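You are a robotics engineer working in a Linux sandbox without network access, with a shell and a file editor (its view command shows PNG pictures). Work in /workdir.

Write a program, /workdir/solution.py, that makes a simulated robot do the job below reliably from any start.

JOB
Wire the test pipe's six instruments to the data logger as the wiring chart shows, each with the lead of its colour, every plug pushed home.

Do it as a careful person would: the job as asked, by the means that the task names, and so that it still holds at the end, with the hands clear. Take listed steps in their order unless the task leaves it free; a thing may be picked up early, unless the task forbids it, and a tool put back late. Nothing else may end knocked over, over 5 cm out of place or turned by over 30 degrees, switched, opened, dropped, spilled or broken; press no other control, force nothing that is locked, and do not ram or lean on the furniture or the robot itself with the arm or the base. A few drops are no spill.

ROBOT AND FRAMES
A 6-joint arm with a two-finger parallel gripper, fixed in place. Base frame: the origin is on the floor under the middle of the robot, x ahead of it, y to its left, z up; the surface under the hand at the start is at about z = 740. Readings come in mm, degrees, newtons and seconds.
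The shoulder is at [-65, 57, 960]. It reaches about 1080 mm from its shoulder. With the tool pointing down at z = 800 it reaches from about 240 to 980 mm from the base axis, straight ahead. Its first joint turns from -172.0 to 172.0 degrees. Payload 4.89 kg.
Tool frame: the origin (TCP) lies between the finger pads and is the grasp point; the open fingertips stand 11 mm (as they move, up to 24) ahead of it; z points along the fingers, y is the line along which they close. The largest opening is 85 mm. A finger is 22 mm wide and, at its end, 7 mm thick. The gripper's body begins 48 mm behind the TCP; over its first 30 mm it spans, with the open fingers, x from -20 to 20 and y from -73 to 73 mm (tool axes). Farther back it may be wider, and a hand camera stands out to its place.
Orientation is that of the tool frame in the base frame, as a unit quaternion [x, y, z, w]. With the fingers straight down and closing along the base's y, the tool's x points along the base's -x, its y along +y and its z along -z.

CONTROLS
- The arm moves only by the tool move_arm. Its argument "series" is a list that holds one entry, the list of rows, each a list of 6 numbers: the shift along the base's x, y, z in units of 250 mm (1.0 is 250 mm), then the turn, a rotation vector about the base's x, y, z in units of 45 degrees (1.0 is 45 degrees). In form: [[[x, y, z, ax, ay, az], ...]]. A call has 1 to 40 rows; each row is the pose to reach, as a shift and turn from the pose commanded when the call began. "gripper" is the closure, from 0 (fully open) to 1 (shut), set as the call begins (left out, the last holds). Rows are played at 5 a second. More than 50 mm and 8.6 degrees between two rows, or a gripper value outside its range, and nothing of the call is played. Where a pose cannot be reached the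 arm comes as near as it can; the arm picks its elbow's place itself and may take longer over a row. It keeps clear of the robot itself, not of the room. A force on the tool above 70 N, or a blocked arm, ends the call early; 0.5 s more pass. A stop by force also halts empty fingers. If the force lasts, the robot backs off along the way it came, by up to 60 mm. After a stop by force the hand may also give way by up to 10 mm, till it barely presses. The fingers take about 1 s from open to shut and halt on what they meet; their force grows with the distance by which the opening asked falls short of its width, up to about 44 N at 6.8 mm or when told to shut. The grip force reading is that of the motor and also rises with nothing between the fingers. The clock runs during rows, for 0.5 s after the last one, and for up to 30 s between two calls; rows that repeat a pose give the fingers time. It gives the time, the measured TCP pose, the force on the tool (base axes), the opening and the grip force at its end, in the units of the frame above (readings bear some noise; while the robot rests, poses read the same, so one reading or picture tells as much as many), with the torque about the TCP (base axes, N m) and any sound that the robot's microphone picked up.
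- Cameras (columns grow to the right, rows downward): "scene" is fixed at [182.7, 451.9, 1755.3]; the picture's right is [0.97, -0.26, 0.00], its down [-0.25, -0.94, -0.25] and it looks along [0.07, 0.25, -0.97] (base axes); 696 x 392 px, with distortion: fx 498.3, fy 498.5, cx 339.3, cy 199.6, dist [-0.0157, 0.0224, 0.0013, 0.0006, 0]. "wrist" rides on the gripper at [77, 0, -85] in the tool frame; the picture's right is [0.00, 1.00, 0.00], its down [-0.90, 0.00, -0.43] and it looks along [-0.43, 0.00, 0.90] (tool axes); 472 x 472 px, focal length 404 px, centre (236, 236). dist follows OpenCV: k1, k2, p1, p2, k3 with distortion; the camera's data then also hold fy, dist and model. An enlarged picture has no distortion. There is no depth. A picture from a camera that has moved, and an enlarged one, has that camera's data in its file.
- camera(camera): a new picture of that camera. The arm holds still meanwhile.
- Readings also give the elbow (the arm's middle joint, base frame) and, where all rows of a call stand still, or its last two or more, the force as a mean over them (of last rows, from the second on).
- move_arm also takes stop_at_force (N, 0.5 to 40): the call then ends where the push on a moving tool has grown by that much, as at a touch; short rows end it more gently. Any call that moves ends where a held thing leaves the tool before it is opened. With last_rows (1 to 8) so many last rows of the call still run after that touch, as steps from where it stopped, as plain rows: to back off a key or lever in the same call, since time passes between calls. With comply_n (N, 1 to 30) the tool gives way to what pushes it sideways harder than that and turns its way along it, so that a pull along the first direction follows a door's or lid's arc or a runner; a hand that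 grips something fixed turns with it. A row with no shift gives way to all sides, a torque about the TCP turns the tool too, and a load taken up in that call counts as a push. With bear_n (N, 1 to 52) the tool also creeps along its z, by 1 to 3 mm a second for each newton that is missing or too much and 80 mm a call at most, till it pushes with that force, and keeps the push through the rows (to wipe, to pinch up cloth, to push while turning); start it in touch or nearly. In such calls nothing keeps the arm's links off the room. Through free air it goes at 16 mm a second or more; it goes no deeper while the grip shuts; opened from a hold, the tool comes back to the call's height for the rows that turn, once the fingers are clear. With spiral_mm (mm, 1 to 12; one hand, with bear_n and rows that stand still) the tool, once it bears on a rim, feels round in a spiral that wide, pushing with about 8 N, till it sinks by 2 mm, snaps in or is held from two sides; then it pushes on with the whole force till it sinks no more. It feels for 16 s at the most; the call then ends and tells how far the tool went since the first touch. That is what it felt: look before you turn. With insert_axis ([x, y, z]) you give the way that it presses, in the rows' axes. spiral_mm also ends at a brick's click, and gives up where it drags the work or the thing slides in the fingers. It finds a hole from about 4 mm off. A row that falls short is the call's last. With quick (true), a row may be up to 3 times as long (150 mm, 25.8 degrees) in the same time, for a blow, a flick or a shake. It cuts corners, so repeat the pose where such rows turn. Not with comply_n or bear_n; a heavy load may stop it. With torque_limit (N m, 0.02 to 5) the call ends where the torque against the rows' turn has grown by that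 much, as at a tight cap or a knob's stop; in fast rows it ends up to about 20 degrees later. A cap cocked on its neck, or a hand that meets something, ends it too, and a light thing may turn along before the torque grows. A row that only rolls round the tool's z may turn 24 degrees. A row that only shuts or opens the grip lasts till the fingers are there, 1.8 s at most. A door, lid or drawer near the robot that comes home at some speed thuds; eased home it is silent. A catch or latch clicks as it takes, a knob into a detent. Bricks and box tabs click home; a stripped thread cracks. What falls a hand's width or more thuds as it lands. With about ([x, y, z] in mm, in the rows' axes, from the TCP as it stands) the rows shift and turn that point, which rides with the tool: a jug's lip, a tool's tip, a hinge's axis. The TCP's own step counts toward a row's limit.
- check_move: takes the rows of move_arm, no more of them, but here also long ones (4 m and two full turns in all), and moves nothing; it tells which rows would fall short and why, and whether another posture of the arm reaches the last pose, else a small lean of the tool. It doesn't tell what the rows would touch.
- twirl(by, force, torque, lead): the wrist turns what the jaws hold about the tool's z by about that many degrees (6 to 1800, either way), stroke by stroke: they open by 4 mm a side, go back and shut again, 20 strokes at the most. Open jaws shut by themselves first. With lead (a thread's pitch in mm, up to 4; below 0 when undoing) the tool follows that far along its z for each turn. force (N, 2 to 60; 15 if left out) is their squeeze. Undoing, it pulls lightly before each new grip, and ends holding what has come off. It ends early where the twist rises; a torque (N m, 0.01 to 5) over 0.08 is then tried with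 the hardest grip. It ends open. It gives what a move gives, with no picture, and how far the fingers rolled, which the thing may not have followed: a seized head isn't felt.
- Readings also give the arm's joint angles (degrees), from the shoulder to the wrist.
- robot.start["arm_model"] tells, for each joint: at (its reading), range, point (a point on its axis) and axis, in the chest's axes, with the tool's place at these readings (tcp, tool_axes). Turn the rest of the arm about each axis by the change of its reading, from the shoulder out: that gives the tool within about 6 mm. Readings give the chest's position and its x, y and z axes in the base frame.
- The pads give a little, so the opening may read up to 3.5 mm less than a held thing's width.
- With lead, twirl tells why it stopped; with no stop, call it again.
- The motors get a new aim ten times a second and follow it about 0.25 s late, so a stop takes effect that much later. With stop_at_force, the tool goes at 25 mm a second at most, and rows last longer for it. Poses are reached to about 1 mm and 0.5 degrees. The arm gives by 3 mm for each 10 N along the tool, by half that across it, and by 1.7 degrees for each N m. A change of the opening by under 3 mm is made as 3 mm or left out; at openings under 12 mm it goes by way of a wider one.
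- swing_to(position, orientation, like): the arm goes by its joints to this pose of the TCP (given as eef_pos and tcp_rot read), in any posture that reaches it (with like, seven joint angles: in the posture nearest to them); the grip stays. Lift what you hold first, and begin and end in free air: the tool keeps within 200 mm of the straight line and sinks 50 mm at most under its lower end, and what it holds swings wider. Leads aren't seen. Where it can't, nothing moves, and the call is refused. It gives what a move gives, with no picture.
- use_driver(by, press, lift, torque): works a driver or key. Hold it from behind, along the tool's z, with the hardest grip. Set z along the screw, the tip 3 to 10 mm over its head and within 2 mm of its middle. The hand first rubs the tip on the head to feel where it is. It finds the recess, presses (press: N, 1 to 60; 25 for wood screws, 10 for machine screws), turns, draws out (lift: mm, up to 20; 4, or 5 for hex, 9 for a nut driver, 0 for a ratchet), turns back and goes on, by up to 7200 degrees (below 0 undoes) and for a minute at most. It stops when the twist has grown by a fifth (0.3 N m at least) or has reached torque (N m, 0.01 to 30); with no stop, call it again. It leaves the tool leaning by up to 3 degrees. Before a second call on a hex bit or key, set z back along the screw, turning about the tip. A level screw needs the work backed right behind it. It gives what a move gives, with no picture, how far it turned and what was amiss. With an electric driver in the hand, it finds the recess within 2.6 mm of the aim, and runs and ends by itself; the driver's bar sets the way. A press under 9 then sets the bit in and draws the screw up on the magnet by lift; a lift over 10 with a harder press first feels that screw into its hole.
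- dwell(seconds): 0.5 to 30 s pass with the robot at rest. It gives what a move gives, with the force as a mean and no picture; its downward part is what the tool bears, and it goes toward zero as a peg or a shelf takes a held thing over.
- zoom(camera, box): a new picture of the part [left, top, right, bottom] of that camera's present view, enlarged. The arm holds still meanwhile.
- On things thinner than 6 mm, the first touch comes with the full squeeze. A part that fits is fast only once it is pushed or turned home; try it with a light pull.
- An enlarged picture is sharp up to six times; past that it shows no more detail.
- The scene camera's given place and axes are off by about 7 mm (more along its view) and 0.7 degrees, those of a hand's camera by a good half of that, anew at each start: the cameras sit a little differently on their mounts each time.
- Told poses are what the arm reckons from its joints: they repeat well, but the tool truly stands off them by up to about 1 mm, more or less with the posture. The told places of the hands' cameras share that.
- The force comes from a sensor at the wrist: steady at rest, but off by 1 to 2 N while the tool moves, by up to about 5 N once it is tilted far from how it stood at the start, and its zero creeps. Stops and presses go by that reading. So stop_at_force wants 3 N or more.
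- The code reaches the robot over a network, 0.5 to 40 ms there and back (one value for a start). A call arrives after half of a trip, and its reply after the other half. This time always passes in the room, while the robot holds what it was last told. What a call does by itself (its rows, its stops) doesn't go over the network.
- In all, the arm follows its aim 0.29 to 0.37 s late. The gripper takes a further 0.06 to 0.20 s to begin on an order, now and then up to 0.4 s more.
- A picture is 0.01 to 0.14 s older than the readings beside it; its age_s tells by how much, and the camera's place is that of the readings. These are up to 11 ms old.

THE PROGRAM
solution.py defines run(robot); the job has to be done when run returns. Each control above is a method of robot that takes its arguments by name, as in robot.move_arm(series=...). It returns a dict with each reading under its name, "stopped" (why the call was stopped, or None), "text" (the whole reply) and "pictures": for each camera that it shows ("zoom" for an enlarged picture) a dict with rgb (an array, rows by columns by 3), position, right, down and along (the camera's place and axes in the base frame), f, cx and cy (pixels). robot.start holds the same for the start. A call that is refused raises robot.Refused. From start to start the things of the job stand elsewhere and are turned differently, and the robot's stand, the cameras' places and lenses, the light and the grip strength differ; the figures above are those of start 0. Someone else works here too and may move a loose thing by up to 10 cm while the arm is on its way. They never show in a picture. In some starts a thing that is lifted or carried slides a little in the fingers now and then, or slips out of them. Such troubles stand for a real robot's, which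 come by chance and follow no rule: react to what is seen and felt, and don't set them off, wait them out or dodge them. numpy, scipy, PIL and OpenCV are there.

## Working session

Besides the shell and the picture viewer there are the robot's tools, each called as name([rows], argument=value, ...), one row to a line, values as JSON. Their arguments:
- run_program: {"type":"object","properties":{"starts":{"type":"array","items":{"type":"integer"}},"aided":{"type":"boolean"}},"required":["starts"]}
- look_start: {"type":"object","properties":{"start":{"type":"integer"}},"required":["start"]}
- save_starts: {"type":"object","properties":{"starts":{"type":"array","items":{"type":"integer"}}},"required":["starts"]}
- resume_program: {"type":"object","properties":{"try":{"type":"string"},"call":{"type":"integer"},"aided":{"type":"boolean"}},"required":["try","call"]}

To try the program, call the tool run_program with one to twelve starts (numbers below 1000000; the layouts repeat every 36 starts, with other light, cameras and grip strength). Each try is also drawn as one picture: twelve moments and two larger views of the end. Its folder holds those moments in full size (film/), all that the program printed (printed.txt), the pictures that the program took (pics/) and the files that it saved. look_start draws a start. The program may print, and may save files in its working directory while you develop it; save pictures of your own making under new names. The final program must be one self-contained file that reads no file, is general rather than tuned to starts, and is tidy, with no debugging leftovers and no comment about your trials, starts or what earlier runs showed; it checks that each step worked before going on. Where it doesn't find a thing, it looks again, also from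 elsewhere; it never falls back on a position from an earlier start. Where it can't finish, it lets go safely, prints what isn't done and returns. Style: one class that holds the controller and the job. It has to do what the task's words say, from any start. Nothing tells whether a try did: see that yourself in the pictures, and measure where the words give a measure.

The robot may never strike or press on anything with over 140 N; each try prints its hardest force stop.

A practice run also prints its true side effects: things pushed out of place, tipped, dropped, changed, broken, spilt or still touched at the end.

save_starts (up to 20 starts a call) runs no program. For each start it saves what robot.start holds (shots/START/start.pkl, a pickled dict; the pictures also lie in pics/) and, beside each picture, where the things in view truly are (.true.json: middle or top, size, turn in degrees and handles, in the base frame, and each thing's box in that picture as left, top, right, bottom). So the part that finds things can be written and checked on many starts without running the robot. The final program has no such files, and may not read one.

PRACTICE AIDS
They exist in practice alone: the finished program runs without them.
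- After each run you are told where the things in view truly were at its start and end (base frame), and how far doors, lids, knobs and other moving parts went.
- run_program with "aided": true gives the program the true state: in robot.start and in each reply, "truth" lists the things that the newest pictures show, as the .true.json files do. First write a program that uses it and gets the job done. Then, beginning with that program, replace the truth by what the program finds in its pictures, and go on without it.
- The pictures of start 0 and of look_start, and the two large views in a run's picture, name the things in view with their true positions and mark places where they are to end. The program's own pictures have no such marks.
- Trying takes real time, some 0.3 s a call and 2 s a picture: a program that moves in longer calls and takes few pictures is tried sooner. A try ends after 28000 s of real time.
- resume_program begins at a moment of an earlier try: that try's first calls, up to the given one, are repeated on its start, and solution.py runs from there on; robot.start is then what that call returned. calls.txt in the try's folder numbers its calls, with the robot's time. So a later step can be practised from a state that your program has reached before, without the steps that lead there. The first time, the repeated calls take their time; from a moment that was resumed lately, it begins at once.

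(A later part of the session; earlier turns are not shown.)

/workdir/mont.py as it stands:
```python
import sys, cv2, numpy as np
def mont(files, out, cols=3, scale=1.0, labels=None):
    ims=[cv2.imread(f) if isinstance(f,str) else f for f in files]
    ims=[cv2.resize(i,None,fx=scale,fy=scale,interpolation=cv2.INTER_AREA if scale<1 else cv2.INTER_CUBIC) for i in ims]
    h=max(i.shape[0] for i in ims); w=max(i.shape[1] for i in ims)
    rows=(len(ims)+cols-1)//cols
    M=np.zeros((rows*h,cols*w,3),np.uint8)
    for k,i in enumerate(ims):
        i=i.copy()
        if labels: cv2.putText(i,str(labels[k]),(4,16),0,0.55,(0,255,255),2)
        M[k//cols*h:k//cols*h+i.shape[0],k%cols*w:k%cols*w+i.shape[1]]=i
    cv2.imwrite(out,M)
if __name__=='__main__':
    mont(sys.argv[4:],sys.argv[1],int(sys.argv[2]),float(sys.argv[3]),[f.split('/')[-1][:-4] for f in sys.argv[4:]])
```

```bash
cd /workdir && cat p1_motion.py && cat top.py crop.py show.py t_lead.py
```

```text
    # ---------------------------------------------------------------- geometry

    @staticmethod
    def turn(axis, degrees):
        return Rotation.from_rotvec(np.radians(degrees) * np.asarray(axis, float)).as_matrix()

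    def to_base(self, points):
        return self.origin + np.asarray(points, float) @ self.axes.T

    def to_bench(self, points):
        return (np.asarray(points, float) - self.origin) @ self.axes

    def set_bench(self, x, y, z, heading):
        self.origin, self.axes = np.array([x, y, z], float), self.turn(UP, heading - 90)

    def attitude(self, yaw=0.0, pitch=0.0):
        """Tool orientation: yaw to the left of facing the sockets, fingers pitched forward from straight down."""
        fingers_down = np.array([[0.0, -1, 0], [-1, 0, 0], [0, 0, -1]])
        return self.axes @ self.turn(UP, yaw) @ self.turn([1, 0, 0], pitch) @ fingers_down

    def arm_shape(self, pos, rot):
        """At this tool pose: the span from shoulder to wrist, the upper arm's rise and the first joint's angle."""
        wrist = pos - WRIST_BEHIND_TCP * rot[:, 2] - self.arm_base
        outward = np.sqrt(max(wrist[0] ** 2 + wrist[1] ** 2 - WRIST_ASIDE ** 2, 0.0))
        lean = np.arctan2(rot[:2, 2] @ wrist[:2] / np.linalg.norm(wrist[:2]), -rot[2, 2])
        ahead, up = outward - WRIST_LINK * np.cos(lean), wrist[2] - WRIST_LINK * np.sin(lean)
        span = np.hypot(ahead, up)
        bend = np.arccos(np.clip((UPPER_ARM ** 2 + span ** 2 - FOREARM ** 2) / (2 * UPPER_ARM * span), -1, 1))
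        swivel = np.arctan2(wrist[1], wrist[0]) - np.arctan2(WRIST_ASIDE, outward)
        return span, np.degrees(np.arctan2(up, ahead) + bend), np.degrees(swivel)

    def stretch(self, pos, rot):
        """How far the arm is from fully stretched at this tool pose (below 0: out of comfortable reach)."""
        return GREATEST_SPAN - self.arm_shape(pos, rot)[0]

    def cramped(self, pos, rot):
        """Whether the arm would fold up against the robot's body at this tool pose."""
        span, rise, swivel = self.arm_shape(pos, rot)
        return span < LEAST_SPAN or rise > np.interp(swivel, *STEEPEST_RISE)

    def yaw_of(self, direction):
        x, y, _ = direction @ self.axes
        return np.degrees(np.arctan2(-x, y))

    def shoulder_yaw(self, pos, rot):
        outward = pos - WRIST_BEHIND_TCP * rot[:, 2] - self.arm_base
        return self.yaw_of(outward) - np.degrees(np.arcsin(min(WRIST_ASIDE / np.hypot(*outward[:2]), 1)))

    def tool_yaw(self, pos, rot):
        """The tool's yaw, counted the way round in which the arm's last joint gets there."""
        shoulder = self.shoulder_yaw(pos, rot)
        return shoulder + (self.yaw_of(-rot[:, 0]) - shoulder + 180) % 360 - 180

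    def allowed(self, pos, rot):
        """This orientation, turned as far as needed to keep the arm's last joint off its ends."""
        roll = self.tool_yaw(pos, rot) - self.shoulder_yaw(pos, rot)
        return self.turn(UP, np.clip(roll, -WRIST_ROLL, WRIST_ROLL) - roll) @ rot

    def roomy(self, pos, rot):
        """This position, moved toward or away from the robot till the arm is neither stretched nor cramped."""
        outward = (pos - WRIST_BEHIND_TCP * rot[:, 2] - self.arm_base) * [1, 1, 0]
        outward = outward / np.linalg.norm(outward)
        for distance in np.arange(0, 400, 3):
            for place in (pos + distance * outward, pos - distance * outward):
                if self.stretch(place, rot) >= 0 and not self.cramped(place, rot):
                    return place
        return pos

    def within_reach(self, pos, rot):
        """The nearest pose to this one at which the arm is neither stretched, cramped nor twisted too far."""
        pos = self.roomy(pos, rot)
        return pos, self.allowed(pos, rot)

    # ---------------------------------------------------------------- motion

    def note(self, reading):
        self.reading = reading
        self.sounds += str(reading.get("heard") or "")
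        if reading["stopped"] or reading.get("heard") not in (None, "snap"): self.log("  call:", str(reading["stopped"])[:50], reading.get("heard"), self.force().round(1))  #DBG

    def measured(self):
        return np.array(self.reading["eef_pos"], float), Rotation.from_quat(self.reading["tcp_rot"]).as_matrix()

    def force(self):
        return np.array(self.reading.get("mean force", self.reading["contact_force"]), float)

    def waypoints(self, poses, step):
        """Straight lines from the tool's pose through these poses, cut into steps."""
        rows, pos, rot = [], self.pos, self.rot
        for to_pos, to_rot in poses:
            spin = self.tool_yaw(to_pos, to_rot) - self.tool_yaw(pos, rot)
            tilt = Rotation.from_matrix(self.turn(UP, -spin) @ to_rot @ rot.T).as_rotvec(degrees=True)
            turning = abs(spin) + np.linalg.norm(tilt)
            count = int(np.ceil(max(np.linalg.norm(to_pos - pos) / step, turning / 8, 1) - 1e-6))
            rows += [(pos + (to_pos - pos) * share, self.turn(UP, spin * share) @ self.turn(tilt, share) @ rot)
                     for share in np.arange(1, count + 1) / count]
            pos, rot = to_pos, to_rot
        return rows

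    def follow(self, poses, step=45.0, hold=0, opening=None, **options):
        """Takes the tool through these poses in straight lines; returns why it stopped early, or None."""
        rows = self.waypoints(poses, step)
        rows += rows[-1:] * hold
        if opening is not None:
            self.opening = float(np.clip(opening, 0, FULL_OPENING))
            options["gripper"] = 1 - self.opening / FULL_OPENING
        for first in range(0, len(rows), 21):
            part = rows[first:first + 21]
            series = [[*((p - self.pos) / 250).tolist(),
                       *(Rotation.from_matrix(r @ self.rot.T).as_rotvec(degrees=True) / 45).tolist()] for p, r in part]
            self.note(self.robot.move_arm(series=[series], **options))
            pos, rot = self.measured()
            if self.reading["stopped"]:
                self.pos, self.rot = pos, rot
                return self.reading["stopped"]
            self.pos, self.rot = np.array(part[-1][0], float), part[-1][1]
            if np.linalg.norm(pos - self.pos) > 8 and np.linalg.norm(self.force()) < 5:
                self.log("  resync", (pos - self.pos).round(1), [l for l in self.reading["text"].split("\n") if "short" in l])  #DBG
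                aim = self.pos
                self.settle()
                if np.linalg.norm(self.pos - aim) > 8:
                    return "it fell short"
        return None

    def settle(self):
        """Waits till the arm rests in free air, and counts further moves from where it then stands."""
        for _ in range(5):
            before = self.measured()[0]
            self.note(self.robot.dwell(seconds=0.5))
            if np.linalg.norm(self.measured()[0] - before) < 0.5:
                break
        self.pos, self.rot = self.measured()

    def move(self, pos=None, rot=None, **options):
        return self.follow([(self.pos if pos is None else np.asarray(pos, float),
                             self.rot if rot is None else rot)], **options)

    def travel(self, pos, rot, height, **options):
        """Goes to a pose with the TCP at least this high over the table while it crosses."""
        level = self.origin[2] + height
        start, end = self.pos.copy(), np.array(pos, float)
        start[2], end[2] = max(start[2], level), max(end[2], level)
        poses = [(start, self.rot)] if start[2] > self.pos[2] + 1 else []
        poses.append((end, rot))
        if end[2] > pos[2] + 1:
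            poses.append((np.array(pos, float), rot))
        way = [(self.roomy(pos, rot), rot) for pos, rot in self.waypoints(poses, 42)]
        stopped = self.follow(way, **options)
        if stopped:
            self.withdraw()
            raise Trouble(f"the arm was held up ({stopped})")

    def withdraw(self):
        """Raises the hand and takes the arm back to the posture that it began in."""
        start = self.robot.start
        self.move(np.r_[self.pos[:2], max(self.pos[2], TABLE_Z + 220)])
        try:
            self.note(self.robot.swing_to(position=list(start["eef_pos"]), orientation=list(start["tcp_rot"]),
                                          like=list(start["joint angles"])))
        except self.robot.Refused as refusal:
            print(f"the arm stays where it is: {refusal}")
        self.settle()

    def look_from(self, place, yaw=0.0, pitch=0.0, opening=FULL_OPENING):
        self.travel(*self.within_reach(self.to_base(place), self.attitude(yaw, pitch)), 115, opening=opening)
        self.settle()
        return self.picture()

    # ---------------------------------------------------------------- pictures

    @staticmethod
    def view_of(picture):
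        axes = np.array([picture[key] for key in ("right", "down", "along")], float).T
        return {"rgb": picture["rgb"].astype(np.float32), "pos": np.array(picture["position"], float), "axes": axes,
                "f": np.array([picture["f"], picture.get("fy", picture["f"])]),
                "centre": np.array([picture["cx"], picture["cy"]]), "dist": picture.get("dist")}

    @staticmethod
    def remounted(view, mount):
        return {**view, "pos": view["pos"] + view["axes"] @ mount[:3],
                "axes": view["axes"] @ Rotation.from_rotvec(mount[3:], degrees=True).as_matrix()}

    def picture(self, box=None):
        """A view of the hand's camera, enlarged to the box if there is one, with the mount's error taken out."""
        if box is None:
            picture = self.robot.camera(camera="wrist")["pictures"]["wrist"]
        else:
            picture = self.robot.zoom(camera="wrist", box=[int(v) for v in box])["pictures"]["zoom"]
        view = {**self.remounted(self.view_of(picture), self.mount), "told": self.view_of(picture),
                "tool": self.measured(), "opening": self.reading["grip_width"]}
        self.keep(view)  #DBG
        return view

    @staticmethod
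    def project(view, points):
        local = (np.asarray(points, float) - view["pos"]) @ view["axes"]
        xy = local[..., :2] / np.maximum(local[..., 2:], 1.0)
        if view["dist"] is not None:
            r2 = np.minimum((xy ** 2).sum(-1, keepdims=True), 2.0)
            xy = xy * (1 + view["dist"][0] * r2 + view["dist"][1] * r2 ** 2)
        return xy * view["f"] + view["centre"] - 0.5

    def sample(self, view, image, points, outside=np.nan):
        uv = self.project(view, points).astype(np.float32)
        return cv2.remap(image, uv[..., 0], uv[..., 1], cv2.INTER_LINEAR, borderValue=(outside,) * 3)

    def unhidden(self, view):
        """1 where the picture shows the room, 0 where it may show the fingers."""
        mask = np.ones(view["rgb"].shape[:2], np.float32)
        if "tool" in view:
            pos, rot = view["tool"]
            half = view["opening"] / 2
            tip = FINGER_REACH + 2 - 12.5 * (view["opening"] / FULL_OPENING) ** 3
            for side in (-1, 1):
                corners = [(x, side * y, z) for x in (-13, 13) for y, z in
                           ((half - 1.5, tip), (half + 10, tip), (half + 32, tip - 38), (half - 1.5, tip - 45),
                            (max(half - 14, 0), tip - 70), (half + 50, tip - 70))]
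                outline = self.project(view, pos + np.array(corners) @ rot.T)
                cv2.fillConvexPoly(mask, cv2.convexHull(outline.round().astype(np.int32)), 0)
        return mask

import sys
from util import *
from mont import mont
def topmap(run,ns,s=1.5):
    vs=[view(run,n) for n in ns]; w=wiring(vs[-1])
    x,y=np.meshgrid(np.arange(-480,480,s),np.arange(70,-470,-s))
    P=w.to_base(np.stack([x,y,0*x+4],-1)); best=np.full(x.shape,np.inf); im=np.zeros((*x.shape,3),np.float32)
    for v in vs:
        rgb=w.sample(v,v['rgb'],P); ok=np.isfinite(rgb[...,0])&(w.sample(v,w.unhidden(v),P,0.0)>0.5)
        r=P-v['pos']; sl=np.where(ok,np.hypot(r[...,0],r[...,1])/abs(r[...,2]),np.inf)
        m=sl<best; im[m]=rgb[m]; best[m]=sl[m]
    im=np.ascontiguousarray(im[:,:,::-1]).clip(0,255).astype(np.uint8)
    for Y in (-100,-200,-300,-400): im[int((70-Y)/s),::6]=(0,255,255)
    for X in range(-400,401,100): im[::6,int((X+480)/s)]=(0,255,255)
    return im
if __name__=='__main__':
    ims=[];lab=[];cols=2;s=1.5
    for a in sys.argv[1:]:
        if a.startswith('c='): cols=int(a[2:]); continue
        if a.startswith('s='): s=float(a[2:]); continue
        run,ns=a.split(':')
        for n in ns.split(','):
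            n=int(n); ims.append(topmap('runs/'+run,(n-2,n-1,n),s)); lab.append(f'{run[4:]} {n}')
    mont(ims,'tmp/a.png',cols,1.0,lab)
import sys
from util import *
from mont import mont
def topmap(run,ns,box,s):
    vs=[view(run,n) for n in ns]; w=wiring(vs[-1])
    x,y=np.meshgrid(np.arange(box[0],box[1],s),np.arange(box[2],box[3],-s))
    P=w.to_base(np.stack([x,y,0*x+4],-1)); best=np.full(x.shape,np.inf); im=np.zeros((*x.shape,3),np.float32)
    for v in vs:
        rgb=w.sample(v,v['rgb'],P); ok=np.isfinite(rgb[...,0])&(w.sample(v,w.unhidden(v),P,0.0)>0.5)
        r=P-v['pos']; sl=np.where(ok,np.hypot(r[...,0],r[...,1])/abs(r[...,2]),np.inf)
        m=sl<best; im[m]=rgb[m]; best[m]=sl[m]
    return np.ascontiguousarray(im[:,:,::-1]).clip(0,255).astype(np.uint8)
ims=[];lab=[];cols=2;s=0.5;box=(-150,150,-50,-330)
for a in sys.argv[1:]:
    if a.startswith('c='): cols=int(a[2:]); continue
    if a.startswith('s='): s=float(a[2:]); continue
    if a.startswith('b='): box=[float(v) for v in a[2:].split(',')]; continue
    run,ns=a.split(':')
    for n in ns.split(','):
        n=int(n); ims.append(topmap('runs/'+run,(n-2,n-1,n),box,s)); lab.append(f'{run[4:]} {n}')
mont(ims,'tmp/a.png',cols,1.0,lab)
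import sys
from util import *
from mont import mont
ims=[];lab=[];cols=4;scale=1.0
for a in sys.argv[1:]:
    if a.startswith('c='): cols=int(a[2:]); continue
    if a.startswith('s='): scale=float(a[2:]); continue
    run,ns=a.split(':')
    for n in ns.split(','):
        ims.append(bgr(view('runs/'+run,int(n)))); lab.append(f'{run[-7:]} {n}')
mont(ims,'tmp/a.png',cols,scale,lab)
import sys,time
from util import *
import solution as S
def at(run,n):
    vs=[view('runs/'+run,k) for k in (n-2,n-1,n)]; w=wiring(vs[-1]); w.overview=vs
    w.loose=[p for c in w.plan for p in w.loose_plugs(vs,c)]; return w
if __name__=='__main__':
  for a in sys.argv[1:]:
    run,n=a.split(':'); t=time.time(); w=at(run,int(n)); t1=time.time(); print(run,w.lead_in_the_way(), [(p.colour[0],len(w.trace(p)[0]),round(w.trace(p)[1],1)) for p in w.loose], round(t1-t,1),round(time.time()-t1,1))
```

```bash
cd /workdir && cut -c1-260 runs/037_start135/log.txt | head -70
```

```text
[4 v1] bench [737. 209.] 0.95 [727. 212.  -1.]
[9 v2] bench [737. 209.] 1.03 [727. 209.  -1.]
[13 v3] gauge 6 0.05 [738.3 210.1 739.1] [-0.    3.37 -1.59 -0.15 -0.11 -0.24]
[17 v4] gauge 3 0.04 [738.5 211.4 738.9] [-0.11  4.04 -1.36  0.    0.22 -0.59]
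[21 v5] gauge 4 0.05 [730.5 210.9 738.6] [-0.48  0.85 -8.36  0.14  0.17 -0.63]
[24 v6] gauge 6 0.09 [729.9 208.8 740.6] [-2.11  3.32 -9.78  0.34  0.07 -0.6 ]
[27 v7] gauge 4 0.14 [730.  209.2 741. ] [ -1.93   2.94 -10.07   0.19   0.12  -0.65]
[30 v8] gauge 3 0.17 [730.  209.4 740.1] [-1.26  3.42 -9.28  0.44  0.03 -0.49]
[35 v9] chart 0.41
[57 v14] inspect green [308.4 -47.8   5.8] [74.5  0.7 -4.4] 0.91 0.91
[57 v14] unhook green white [ 297. -231.    2.] 23 183 138 35 0.0
[64 v14] grasp [308.4 -47.5  25.4] 0.0 [-0.3 -0.4  0.1] [-0.2 -0.2 -0.1] 15.1 25.5
[75 v15]   call: stopped in row 16: the force on the tool changed b None [ 0.  -0.2  0.6]
[90 v19] places r(-309,-195,-21|0.98) r(-249,-218,-20|0.98) o(-53,-44,-2|0.99) o(10,-44,-2|0.98) y(47,-146,-17|0.99) y(-16,-129,-17|0.98) g(369,-68,-13|0.98) g(252,-103,18|0.97) b(-132,-163,12|0.99) b(-71,-160,12|0.97) w(266,-49,13|0.99) w(211,-80,14|0.98) {'o
[90 v19] draw white 0.08 [ 311. -224.    2.] -46 205
[105 v20] grasp [ 310.1 -222.3   24.4] 0.4 [-0.6  0.3  1.9] [-1.  -0.   2.8] 2.8 25.9
[114 v20] drawn [ 205. -384.   41.] [ 0.4 -0.3 -0.4] 2.8
[129 v23] places r(-309,-195,-21|0.98) r(-248,-218,-20|0.98) o(10,-45,-3|0.98) o(-53,-44,-1|0.98) y(47,-146,-17|0.99) y(-15,-129,-17|0.98) g(369,-69,-12|0.98) g(249,-117,6|0.98) b(-131,-163,12|0.98) b(-71,-160,11|0.96) w(290,-228,-24|0.98) w(197,-210,-13|0.98)
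[129 v23] draw orange 0.08 [ -18. -219.    2.] -71 -40
[141 v24]   call: stopped in row 17: the force on the tool changed b None [0. 0. 0.]
[143 v24] grasp [ -19.2 -217.5   24.7] 0.4 [0. 0. 0.] [ 0.  0. -0.] 2.8 25.7
[152 v24] drawn [ -40. -411.   41.] [ 0.5  0.2 -0.5] 2.8
[178 v29] inspect orange [   7.7 -252.4    7.5] [90.7 -0.1  1.2] 0.97 0.95
[178 v29] unhook orange yellow [ -55. -273.    2.] 44 66 81 -28 0.45
[184 v29] grasp [  10.7 -256.7   29.1] 0.45 [ 0.  -0.1  0.2] [-0.2  0.1  0.3] 13.2 25.6
[218 v36] inspect yellow [ -15.4 -128.8    6.1] [76.4 -0.6  1.3] 1.0 1.0
[218 v36] unhook yellow blue [ -42. -305.    2.] 32 178 193 37 0.0
[225 v36] grasp [ -15.1 -128.8   26. ] 0.0 [-0.3  0.1 -0.2] [-0.3  0.1 -0.1] 12.9 25.7
[237 v37]   call: stopped in row 16: the force on the tool changed b None [-0.1  0.2  0.4]
[251 v41] places r(-249,-218,-21|0.98) r(-309,-195,-20|0.98) o(-12,-206,-13|0.99) o(-46,-211,-28|0.97) y(-120,-129,21|0.98) y(50,-137,-24|0.98) g(249,-117,6|0.98) g(369,-70,-12|0.98) b(-76,-159,12|0.98) b(-135,-165,12|0.98) w(197,-211,-14|0.98) w(290,-228,-24|
[251 v41] draw green 0.0 [ 339. -255.    2.] -54 320
[263 v42]   call: stopped in row 17: the force on the tool changed b None [ 0.  -0.2  0.8]
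[264 v42] grasp [ 338.  -254.4   24.7] 0.4 [ 0.  -0.2  0.8] [-0.  -0.1  0. ] 3.6 25.7
[272 v42] drawn [ 322. -405.   41.] [-0.3  0.  -1. ] 3.6
[287 v45] places r(-309,-195,-21|0.98) r(-249,-218,-21|0.98) o(-12,-206,-14|0.98) o(-47,-211,-28|0.98) y(-120,-128,20|0.98) y(50,-137,-24|0.98) g(366,-237,-1|0.98) g(269,-236,9|0.96) b(-76,-159,13|0.98) b(-135,-166,11|0.98) w(197,-212,-18|0.99) w(308,-362,-72|
[287 v45] draw yellow 0.59 [ -65. -291.    2.] 53 59
[300 v46]   call: stopped in row 17: the force on the tool changed b None [-0.2  0.1  0.5]
[301 v46] grasp [ -63.8 -290.2   24.6] 1.51 [-0.2  0.1  0.5] [0.  0.  0.2] 3.1 25.7
[309 v46] drawn [  59. -411.   41.] [ 0.3  0.2 -0.5] 3.1
[333 v51] inspect orange [  13.  -291.1    7.3] [93.2  4.9 -1.2] 0.97 0.97
[333 v51] unhook orange blue [  95. -405.    2.] 16 140 95 48 inf
[333 v51] TROUBLE the orange plug can't be lifted across the blue lead
[354 v56] inspect orange [  13.  -291.4    7.4] [93.3  2.9 -2.3] 0.98 0.94
[354 v56] unhook orange blue [  95. -406.    2.] 16 141 96 48 inf
[354 v56] TROUBLE the orange plug can't be lifted across the blue lead
[365 v59] places r(-248,-218,-20|0.98) r(-309,-195,-21|0.98) o(26,-270,26|0.94) o(13,-293,4|0.91) y(-56,-288,36|0.99) y(44,-235,20|0.98) g(366,-237,-2|0.98) g(269,-236,8|0.96) b(-10,-296,41|0.98) b(-50,-318,43|0.98) w(197,-213,-18|0.98) w(308,-362,-72|0.98) {}
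[365 v59] options r(-248,-218,-20|0.98)>-100:4.01 w(197,-213,-18|0.98)>100:4.01 w(308,-362,-72|0.98)>300:4.22 r(-309,-195,-21|0.98)>-300:4.62 g(269,-236,8|0.96)>-20:4.92 y(-56,-288,36|0.99)>-240:5.70 y(44,-235,20|0.98)>-60:5.86 g(366,-237,-2|0.98)>180:6.60 o(2
[375 v61] inspect red [-248.8 -216.3    6.1] [69.2  0.6  0. ] 1.0 1.0
[382 v61] grasp [-250.3 -220.4   26.6] 0.02 [-0.3  0.3  0.2] [-0.3  0.3  0.3] 12.9 25.8
[398 v62] held [0.61 0.33 0.02] [-0.1 -0.   0.4] 0.88
[398 v62] held [ 1.09  0.3  -0.88] [-0.1 -3.2  0.3] 0.87
[398 v62] jut 5.2
[402 v62] enter (0, 0) 3.3 [-0.1  0.7] [ 0.7 -7.5  1.8]
[404 v62] push 2 3.4 [-0.1  0.6] [  0.9 -15.1   3.4] None
[405 v62] push 5 -0.8 [-0.1  0.5] [  1.4 -11.2   1.4] snap
[407 v62] push 8 -0.9 [-0.2  0.7] [  2.6 -22.8   4. ] None
[407 v62] SEATED red port 1 False
[412 v63] seat port 1 [-0.87 -0.07  0.01] 1.0
[424 v66] places r(-305,-171,78|0.99) o(26,-270,26|0.93) o(13,-293,3|0.91) y(-56,-288,36|0.98) y(44,-235,20|0.98) g(366,-237,-0|0.98) g(269,-236,8|0.97) b(-50,-318,43|0.98) b(-10,-296,42|0.96) w(197,-212,-18|0.99) w(308,-362,-72|0.98) {'red': 0}
[424 v66] options r(-305,-171,78|0.99)>-300:0.01 w(197,-212,-18|0.99)>100:4.01 w(308,-362,-72|0.98)>300:4.22 g(269,-236,8|0.97)>-20:4.92 y(-56,-288,36|0.98)>-240:5.70 y(44,-235,20|0.98)>-60:5.86 g(366,-237,-0|0.98)>180:6.60 o(26,-270,26|0.93)>240:7.75 b(-50,-3
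[438 v68] inspect red [-306.3 -169.     5.6] [167.9   3.1  -1. ] 1.0 1.0
[444 v68] grasp [-302.1 -168.9   26.9] 0.02 [-0.1 -0.5  0.1] [-0.1 -0.4  0.3] 12.9 26.1
[455 v69] held [-0.38  0.15 -0.01] [-0.1 -0.   0.7] 0.9
[455 v69] held [ 0.1   0.15 -0.65] [-0.  -0.9  0.7] 0.88
[455 v69] jut 3.8
[460 v69] enter (0, 0) 3.3 [-0.4  0.6] [-0.3 -7.3  2. ]
[462 v69] push 2 0.8 [-0.3  0.3] [  1.7 -10.    2.1] snap
[463 v69] push 5 0.1 [-0.1  0.6] [  2.5 -16.1   2.7] None
[464 v69] push 8 0.1 [-0.2  0.7] [  3.6 -24.    3.4] None
[464 v69] SEATED red inlet pressure False
```

```bash
cd /workdir && python crop.py s=0.75 c=3 b=-220,200,-20,-470 037_start135:12,23,27,34,41,49
```

```text
(no output)
```

View /workdir/tmp/a.png

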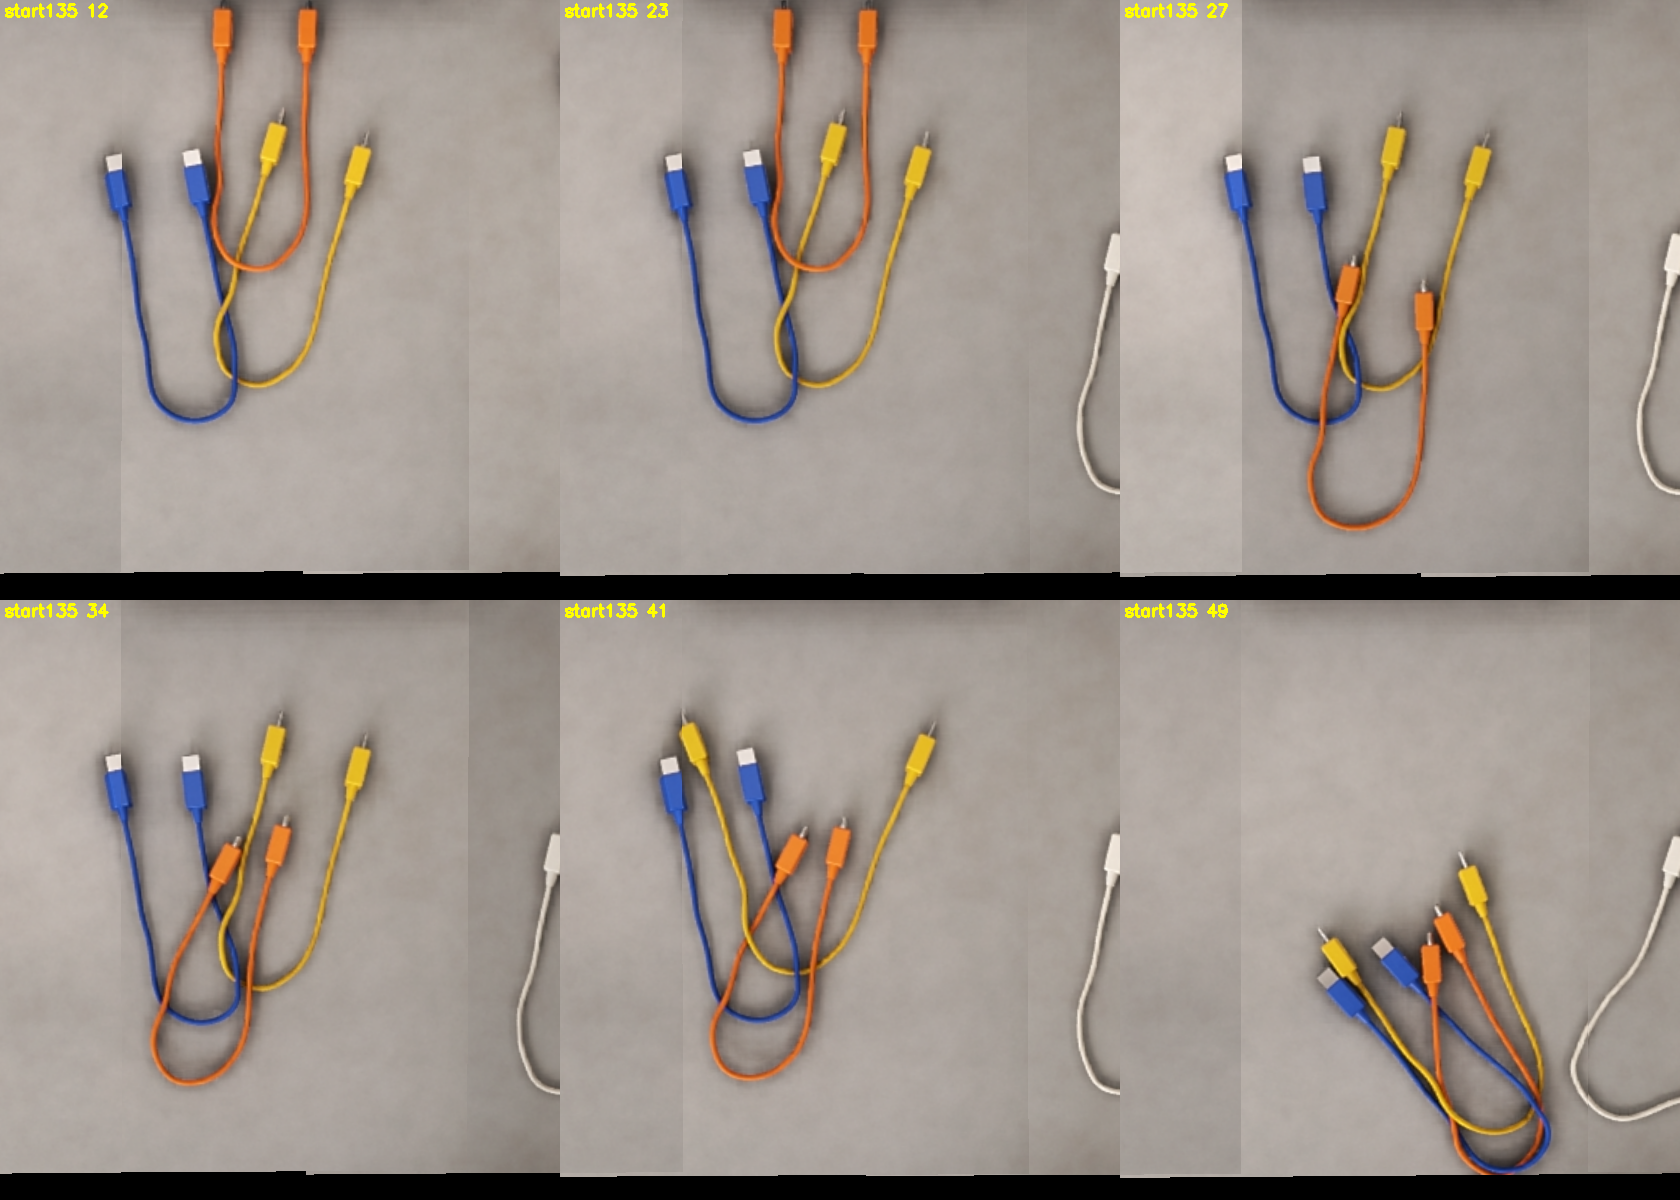

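```bash
cd /workdir && grep -v -E "held|jut|push |enter|seat |call:" runs/037_start139/log.txt | cut -c1-120 | sed -n 9,60p
```

```text
[34 v9] chart 0.47
[46 v12] places r(-387,-35,-15|0.98) r(-325,-53,-16|0.98) o(69,-75,14|0.97) o(6,-91,14|0.95) y(-111,-53,-25|0.98) y(-52,
[46 v12] draw blue 0.0 [-126. -341.    2.] -85 -187
[61 v13] grasp [-126.8 -337.4   25.4] 0.4 [ 0.3 -1.2  0.7] [ 0.1 -1.1  0.6] 3.6 29.8
[66 v13] drawn [-187. -411.   41.] [ 0.2 -1.4 -0.2] 3.6
[82 v16] places r(-325,-53,-16|0.98) r(-387,-35,-15|0.97) o(69,-75,14|0.97) o(7,-91,14|0.96) y(-115,-76,-16|0.97) y(-60,
[82 v16] draw orange 0.0 [  76. -257.    2.] -79 61
[97 v17] grasp [  75.1 -254.4   25.4] 0.4 [-0.8 -0.7  1.2] [-0.1 -0.4  0.8] 3.2 29.8
[105 v17] drawn [  61. -411.   41.] [ 0.8  0.3 -0.7] 3.2
[122 v20] places r(-387,-35,-15|0.98) r(-325,-53,-16|0.98) o(101,-242,3|0.98) o(13,-245,3|0.98) y(-115,-76,-17|0.97) y(-
[122 v20] draw white 0.0 [ 213. -227.    2.] -85 190
[138 v21] grasp [ 212.6 -225.1   25.4] 0.4 [-0.1 -0.6  0.1] [-0.1 -0.6 -0.4] 3.2 29.8
[146 v21] drawn [ 189. -408.   41.] [ 1.1 -0.9 -0.7] 3.2
[163 v24] places r(-386,-35,-16|0.98) r(-325,-53,-16|0.97) o(100,-241,4|0.99) o(14,-245,1|0.98) y(-60,-116,-17|0.97) y(-
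[163 v24] draw green 0.0 [ 274. -225.    2.] 75 297
[178 v25] grasp [ 273.9 -222.2   25.5] 0.4 [-0.4 -0.6  1.1] [-0.3 -0.7  0.6] 3.2 29.9
[186 v25] drawn [ 296. -381.   41.] [ 1.1  0.3 -1. ] 3.2
[204 v28] places r(-325,-53,-16|0.98) r(-387,-35,-15|0.97) o(101,-242,2|0.98) o(13,-244,4|0.98) y(-60,-116,-17|0.97) y(-
[204 v28] draw red 0.0 [-405. -215.    2.] 69 -320
[218 v29] grasp [-406.1 -213.6   25.2] 0.4 [-0.3 -1.   4.1] [-1.3  0.   4.1] 3.2 30.1
[229 v29] drawn [-320. -411.   41.] [ 0.7 -0.3  0.3] 3.2
[246 v32] places r(-390,-247,12|0.98) r(-312,-238,12|0.98) o(101,-242,2|0.98) o(13,-245,3|0.98) y(-60,-116,-16|0.98) y(-
[246 v32] draw yellow 0.08 [-163. -253.    2.] 40 -90
[253 v33] TROUBLE the yellow cord is not where it was seen
[264 v36] places r(-390,-247,12|0.98) r(-312,-239,12|0.98) o(14,-245,3|0.98) o(101,-241,2|0.98) y(-115,-76,-17|0.98) y(-
[264 v36] draw yellow 0.48 [-162. -253.    2.] 42 -90
[271 v37] TROUBLE the yellow cord is not where it was seen
[281 v40] places r(-390,-246,12|0.98) r(-312,-238,11|0.98) o(13,-245,4|0.98) o(99,-241,4|0.98) y(-60,-115,-16|0.98) y(-1
[281 v40] draw yellow 0.67 [-166. -212.    2.] -21 -90
[295 v41] grasp [-166.9 -211.4   25.3] 0.4 [ 0.8 -1.1  1.1] [ 0.7 -1.3  0.8] 3.6 29.3
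[305 v41] drawn [ -90. -411.   41.] [ 0.5 -0.5  0.7] 3.6
[332 v46] inspect yellow [ -47.4 -277.8    7.9] [88.8 -1.  -1.2] 0.83 0.87
[332 v46] unhook yellow blue [-117. -429.    5.] 34 167 167 10 inf
[332 v46] TROUBLE the yellow plug can't be lifted across the blue lead
[353 v51] inspect yellow [ -47.4 -277.4    7.7] [88.3  0.9 -1.6] 0.9 0.85
[353 v51] unhook yellow blue [-118. -429.    5.] 34 168 168 10 inf
[353 v51] TROUBLE the yellow plug can't be lifted across the blue lead
[366 v54] places r(-390,-247,12|0.98) r(-312,-238,12|0.98) o(101,-242,2|0.99) o(14,-245,3|0.97) y(-47,-279,-1|0.80) y(-3
[366 v54] options r(-312,-238,12|0.98)>-100:4.01 o(101,-242,2|0.99)>240:4.01 w(149,-240,-3|0.97)>100:4.01 o(14,-245,3|0.
[379 v56] inspect red [-311.7 -236.8    6.9] [101.1   0.5   0.3] 1.0 1.0
[386 v56] grasp [-311.7 -241.    26.7] 0.02 [ 0.2 -0.9  0.2] [ 0.4 -0.6  0.1] 12.8 29.6
[413 v57] SEATED red port 1 False
[432 v61] places r(-327,-213,97|0.97) o(101,-241,2|0.99) o(14,-245,2|0.97) y(-47,-279,-0|0.79) y(-33,-284,-8|0.72) g(334
[432 v61] options r(-327,-213,97|0.97)>-300:0.01 o(101,-241,2|0.99)>240:4.01 w(149,-240,-3|0.94)>100:4.01 o(14,-245,2|0.
[444 v63] inspect red [-326.6 -211.6    7.1] [-172.2    1.6    0.8] 1.0 1.0
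[452 v63] grasp [-323.5 -210.9   27.2] 0.02 [-0.4 -0.9 -0.7] [-0.4 -0.9 -0.6] 12.8 29.6
[474 v64] SEATED red inlet pressure False
[492 v68] places o(100,-241,4|0.98) o(14,-245,2|0.98) y(-47,-279,-0|0.78) y(-33,-284,-9|0.71) g(334,-212,0|0.97) g(252,-
[492 v68] options o(100,-241,4|0.98)>240:4.01 w(149,-240,-3|0.97)>100:4.01 o(14,-245,2|0.98)>60:4.71 g(252,-211,2|0.92)>
[502 v70] inspect orange [ 100.5 -240.1    7.3] [92.5 -0.5 -0.2] 1.0 0.98
[509 v70] grasp [ 100.8 -243.3   27. ] 0.02 [ 0.7 -0.7 -0.1] [ 0.3 -0.6  0.2] 13.2 29.7
[535 v71] SEATED orange outlet pressure False
```

```bash
cd /workdir && python crop.py s=0.75 c=3 b=-300,120,-20,-470 037_start139:12,16,40,44,112,143
```

```text
(no output)
```

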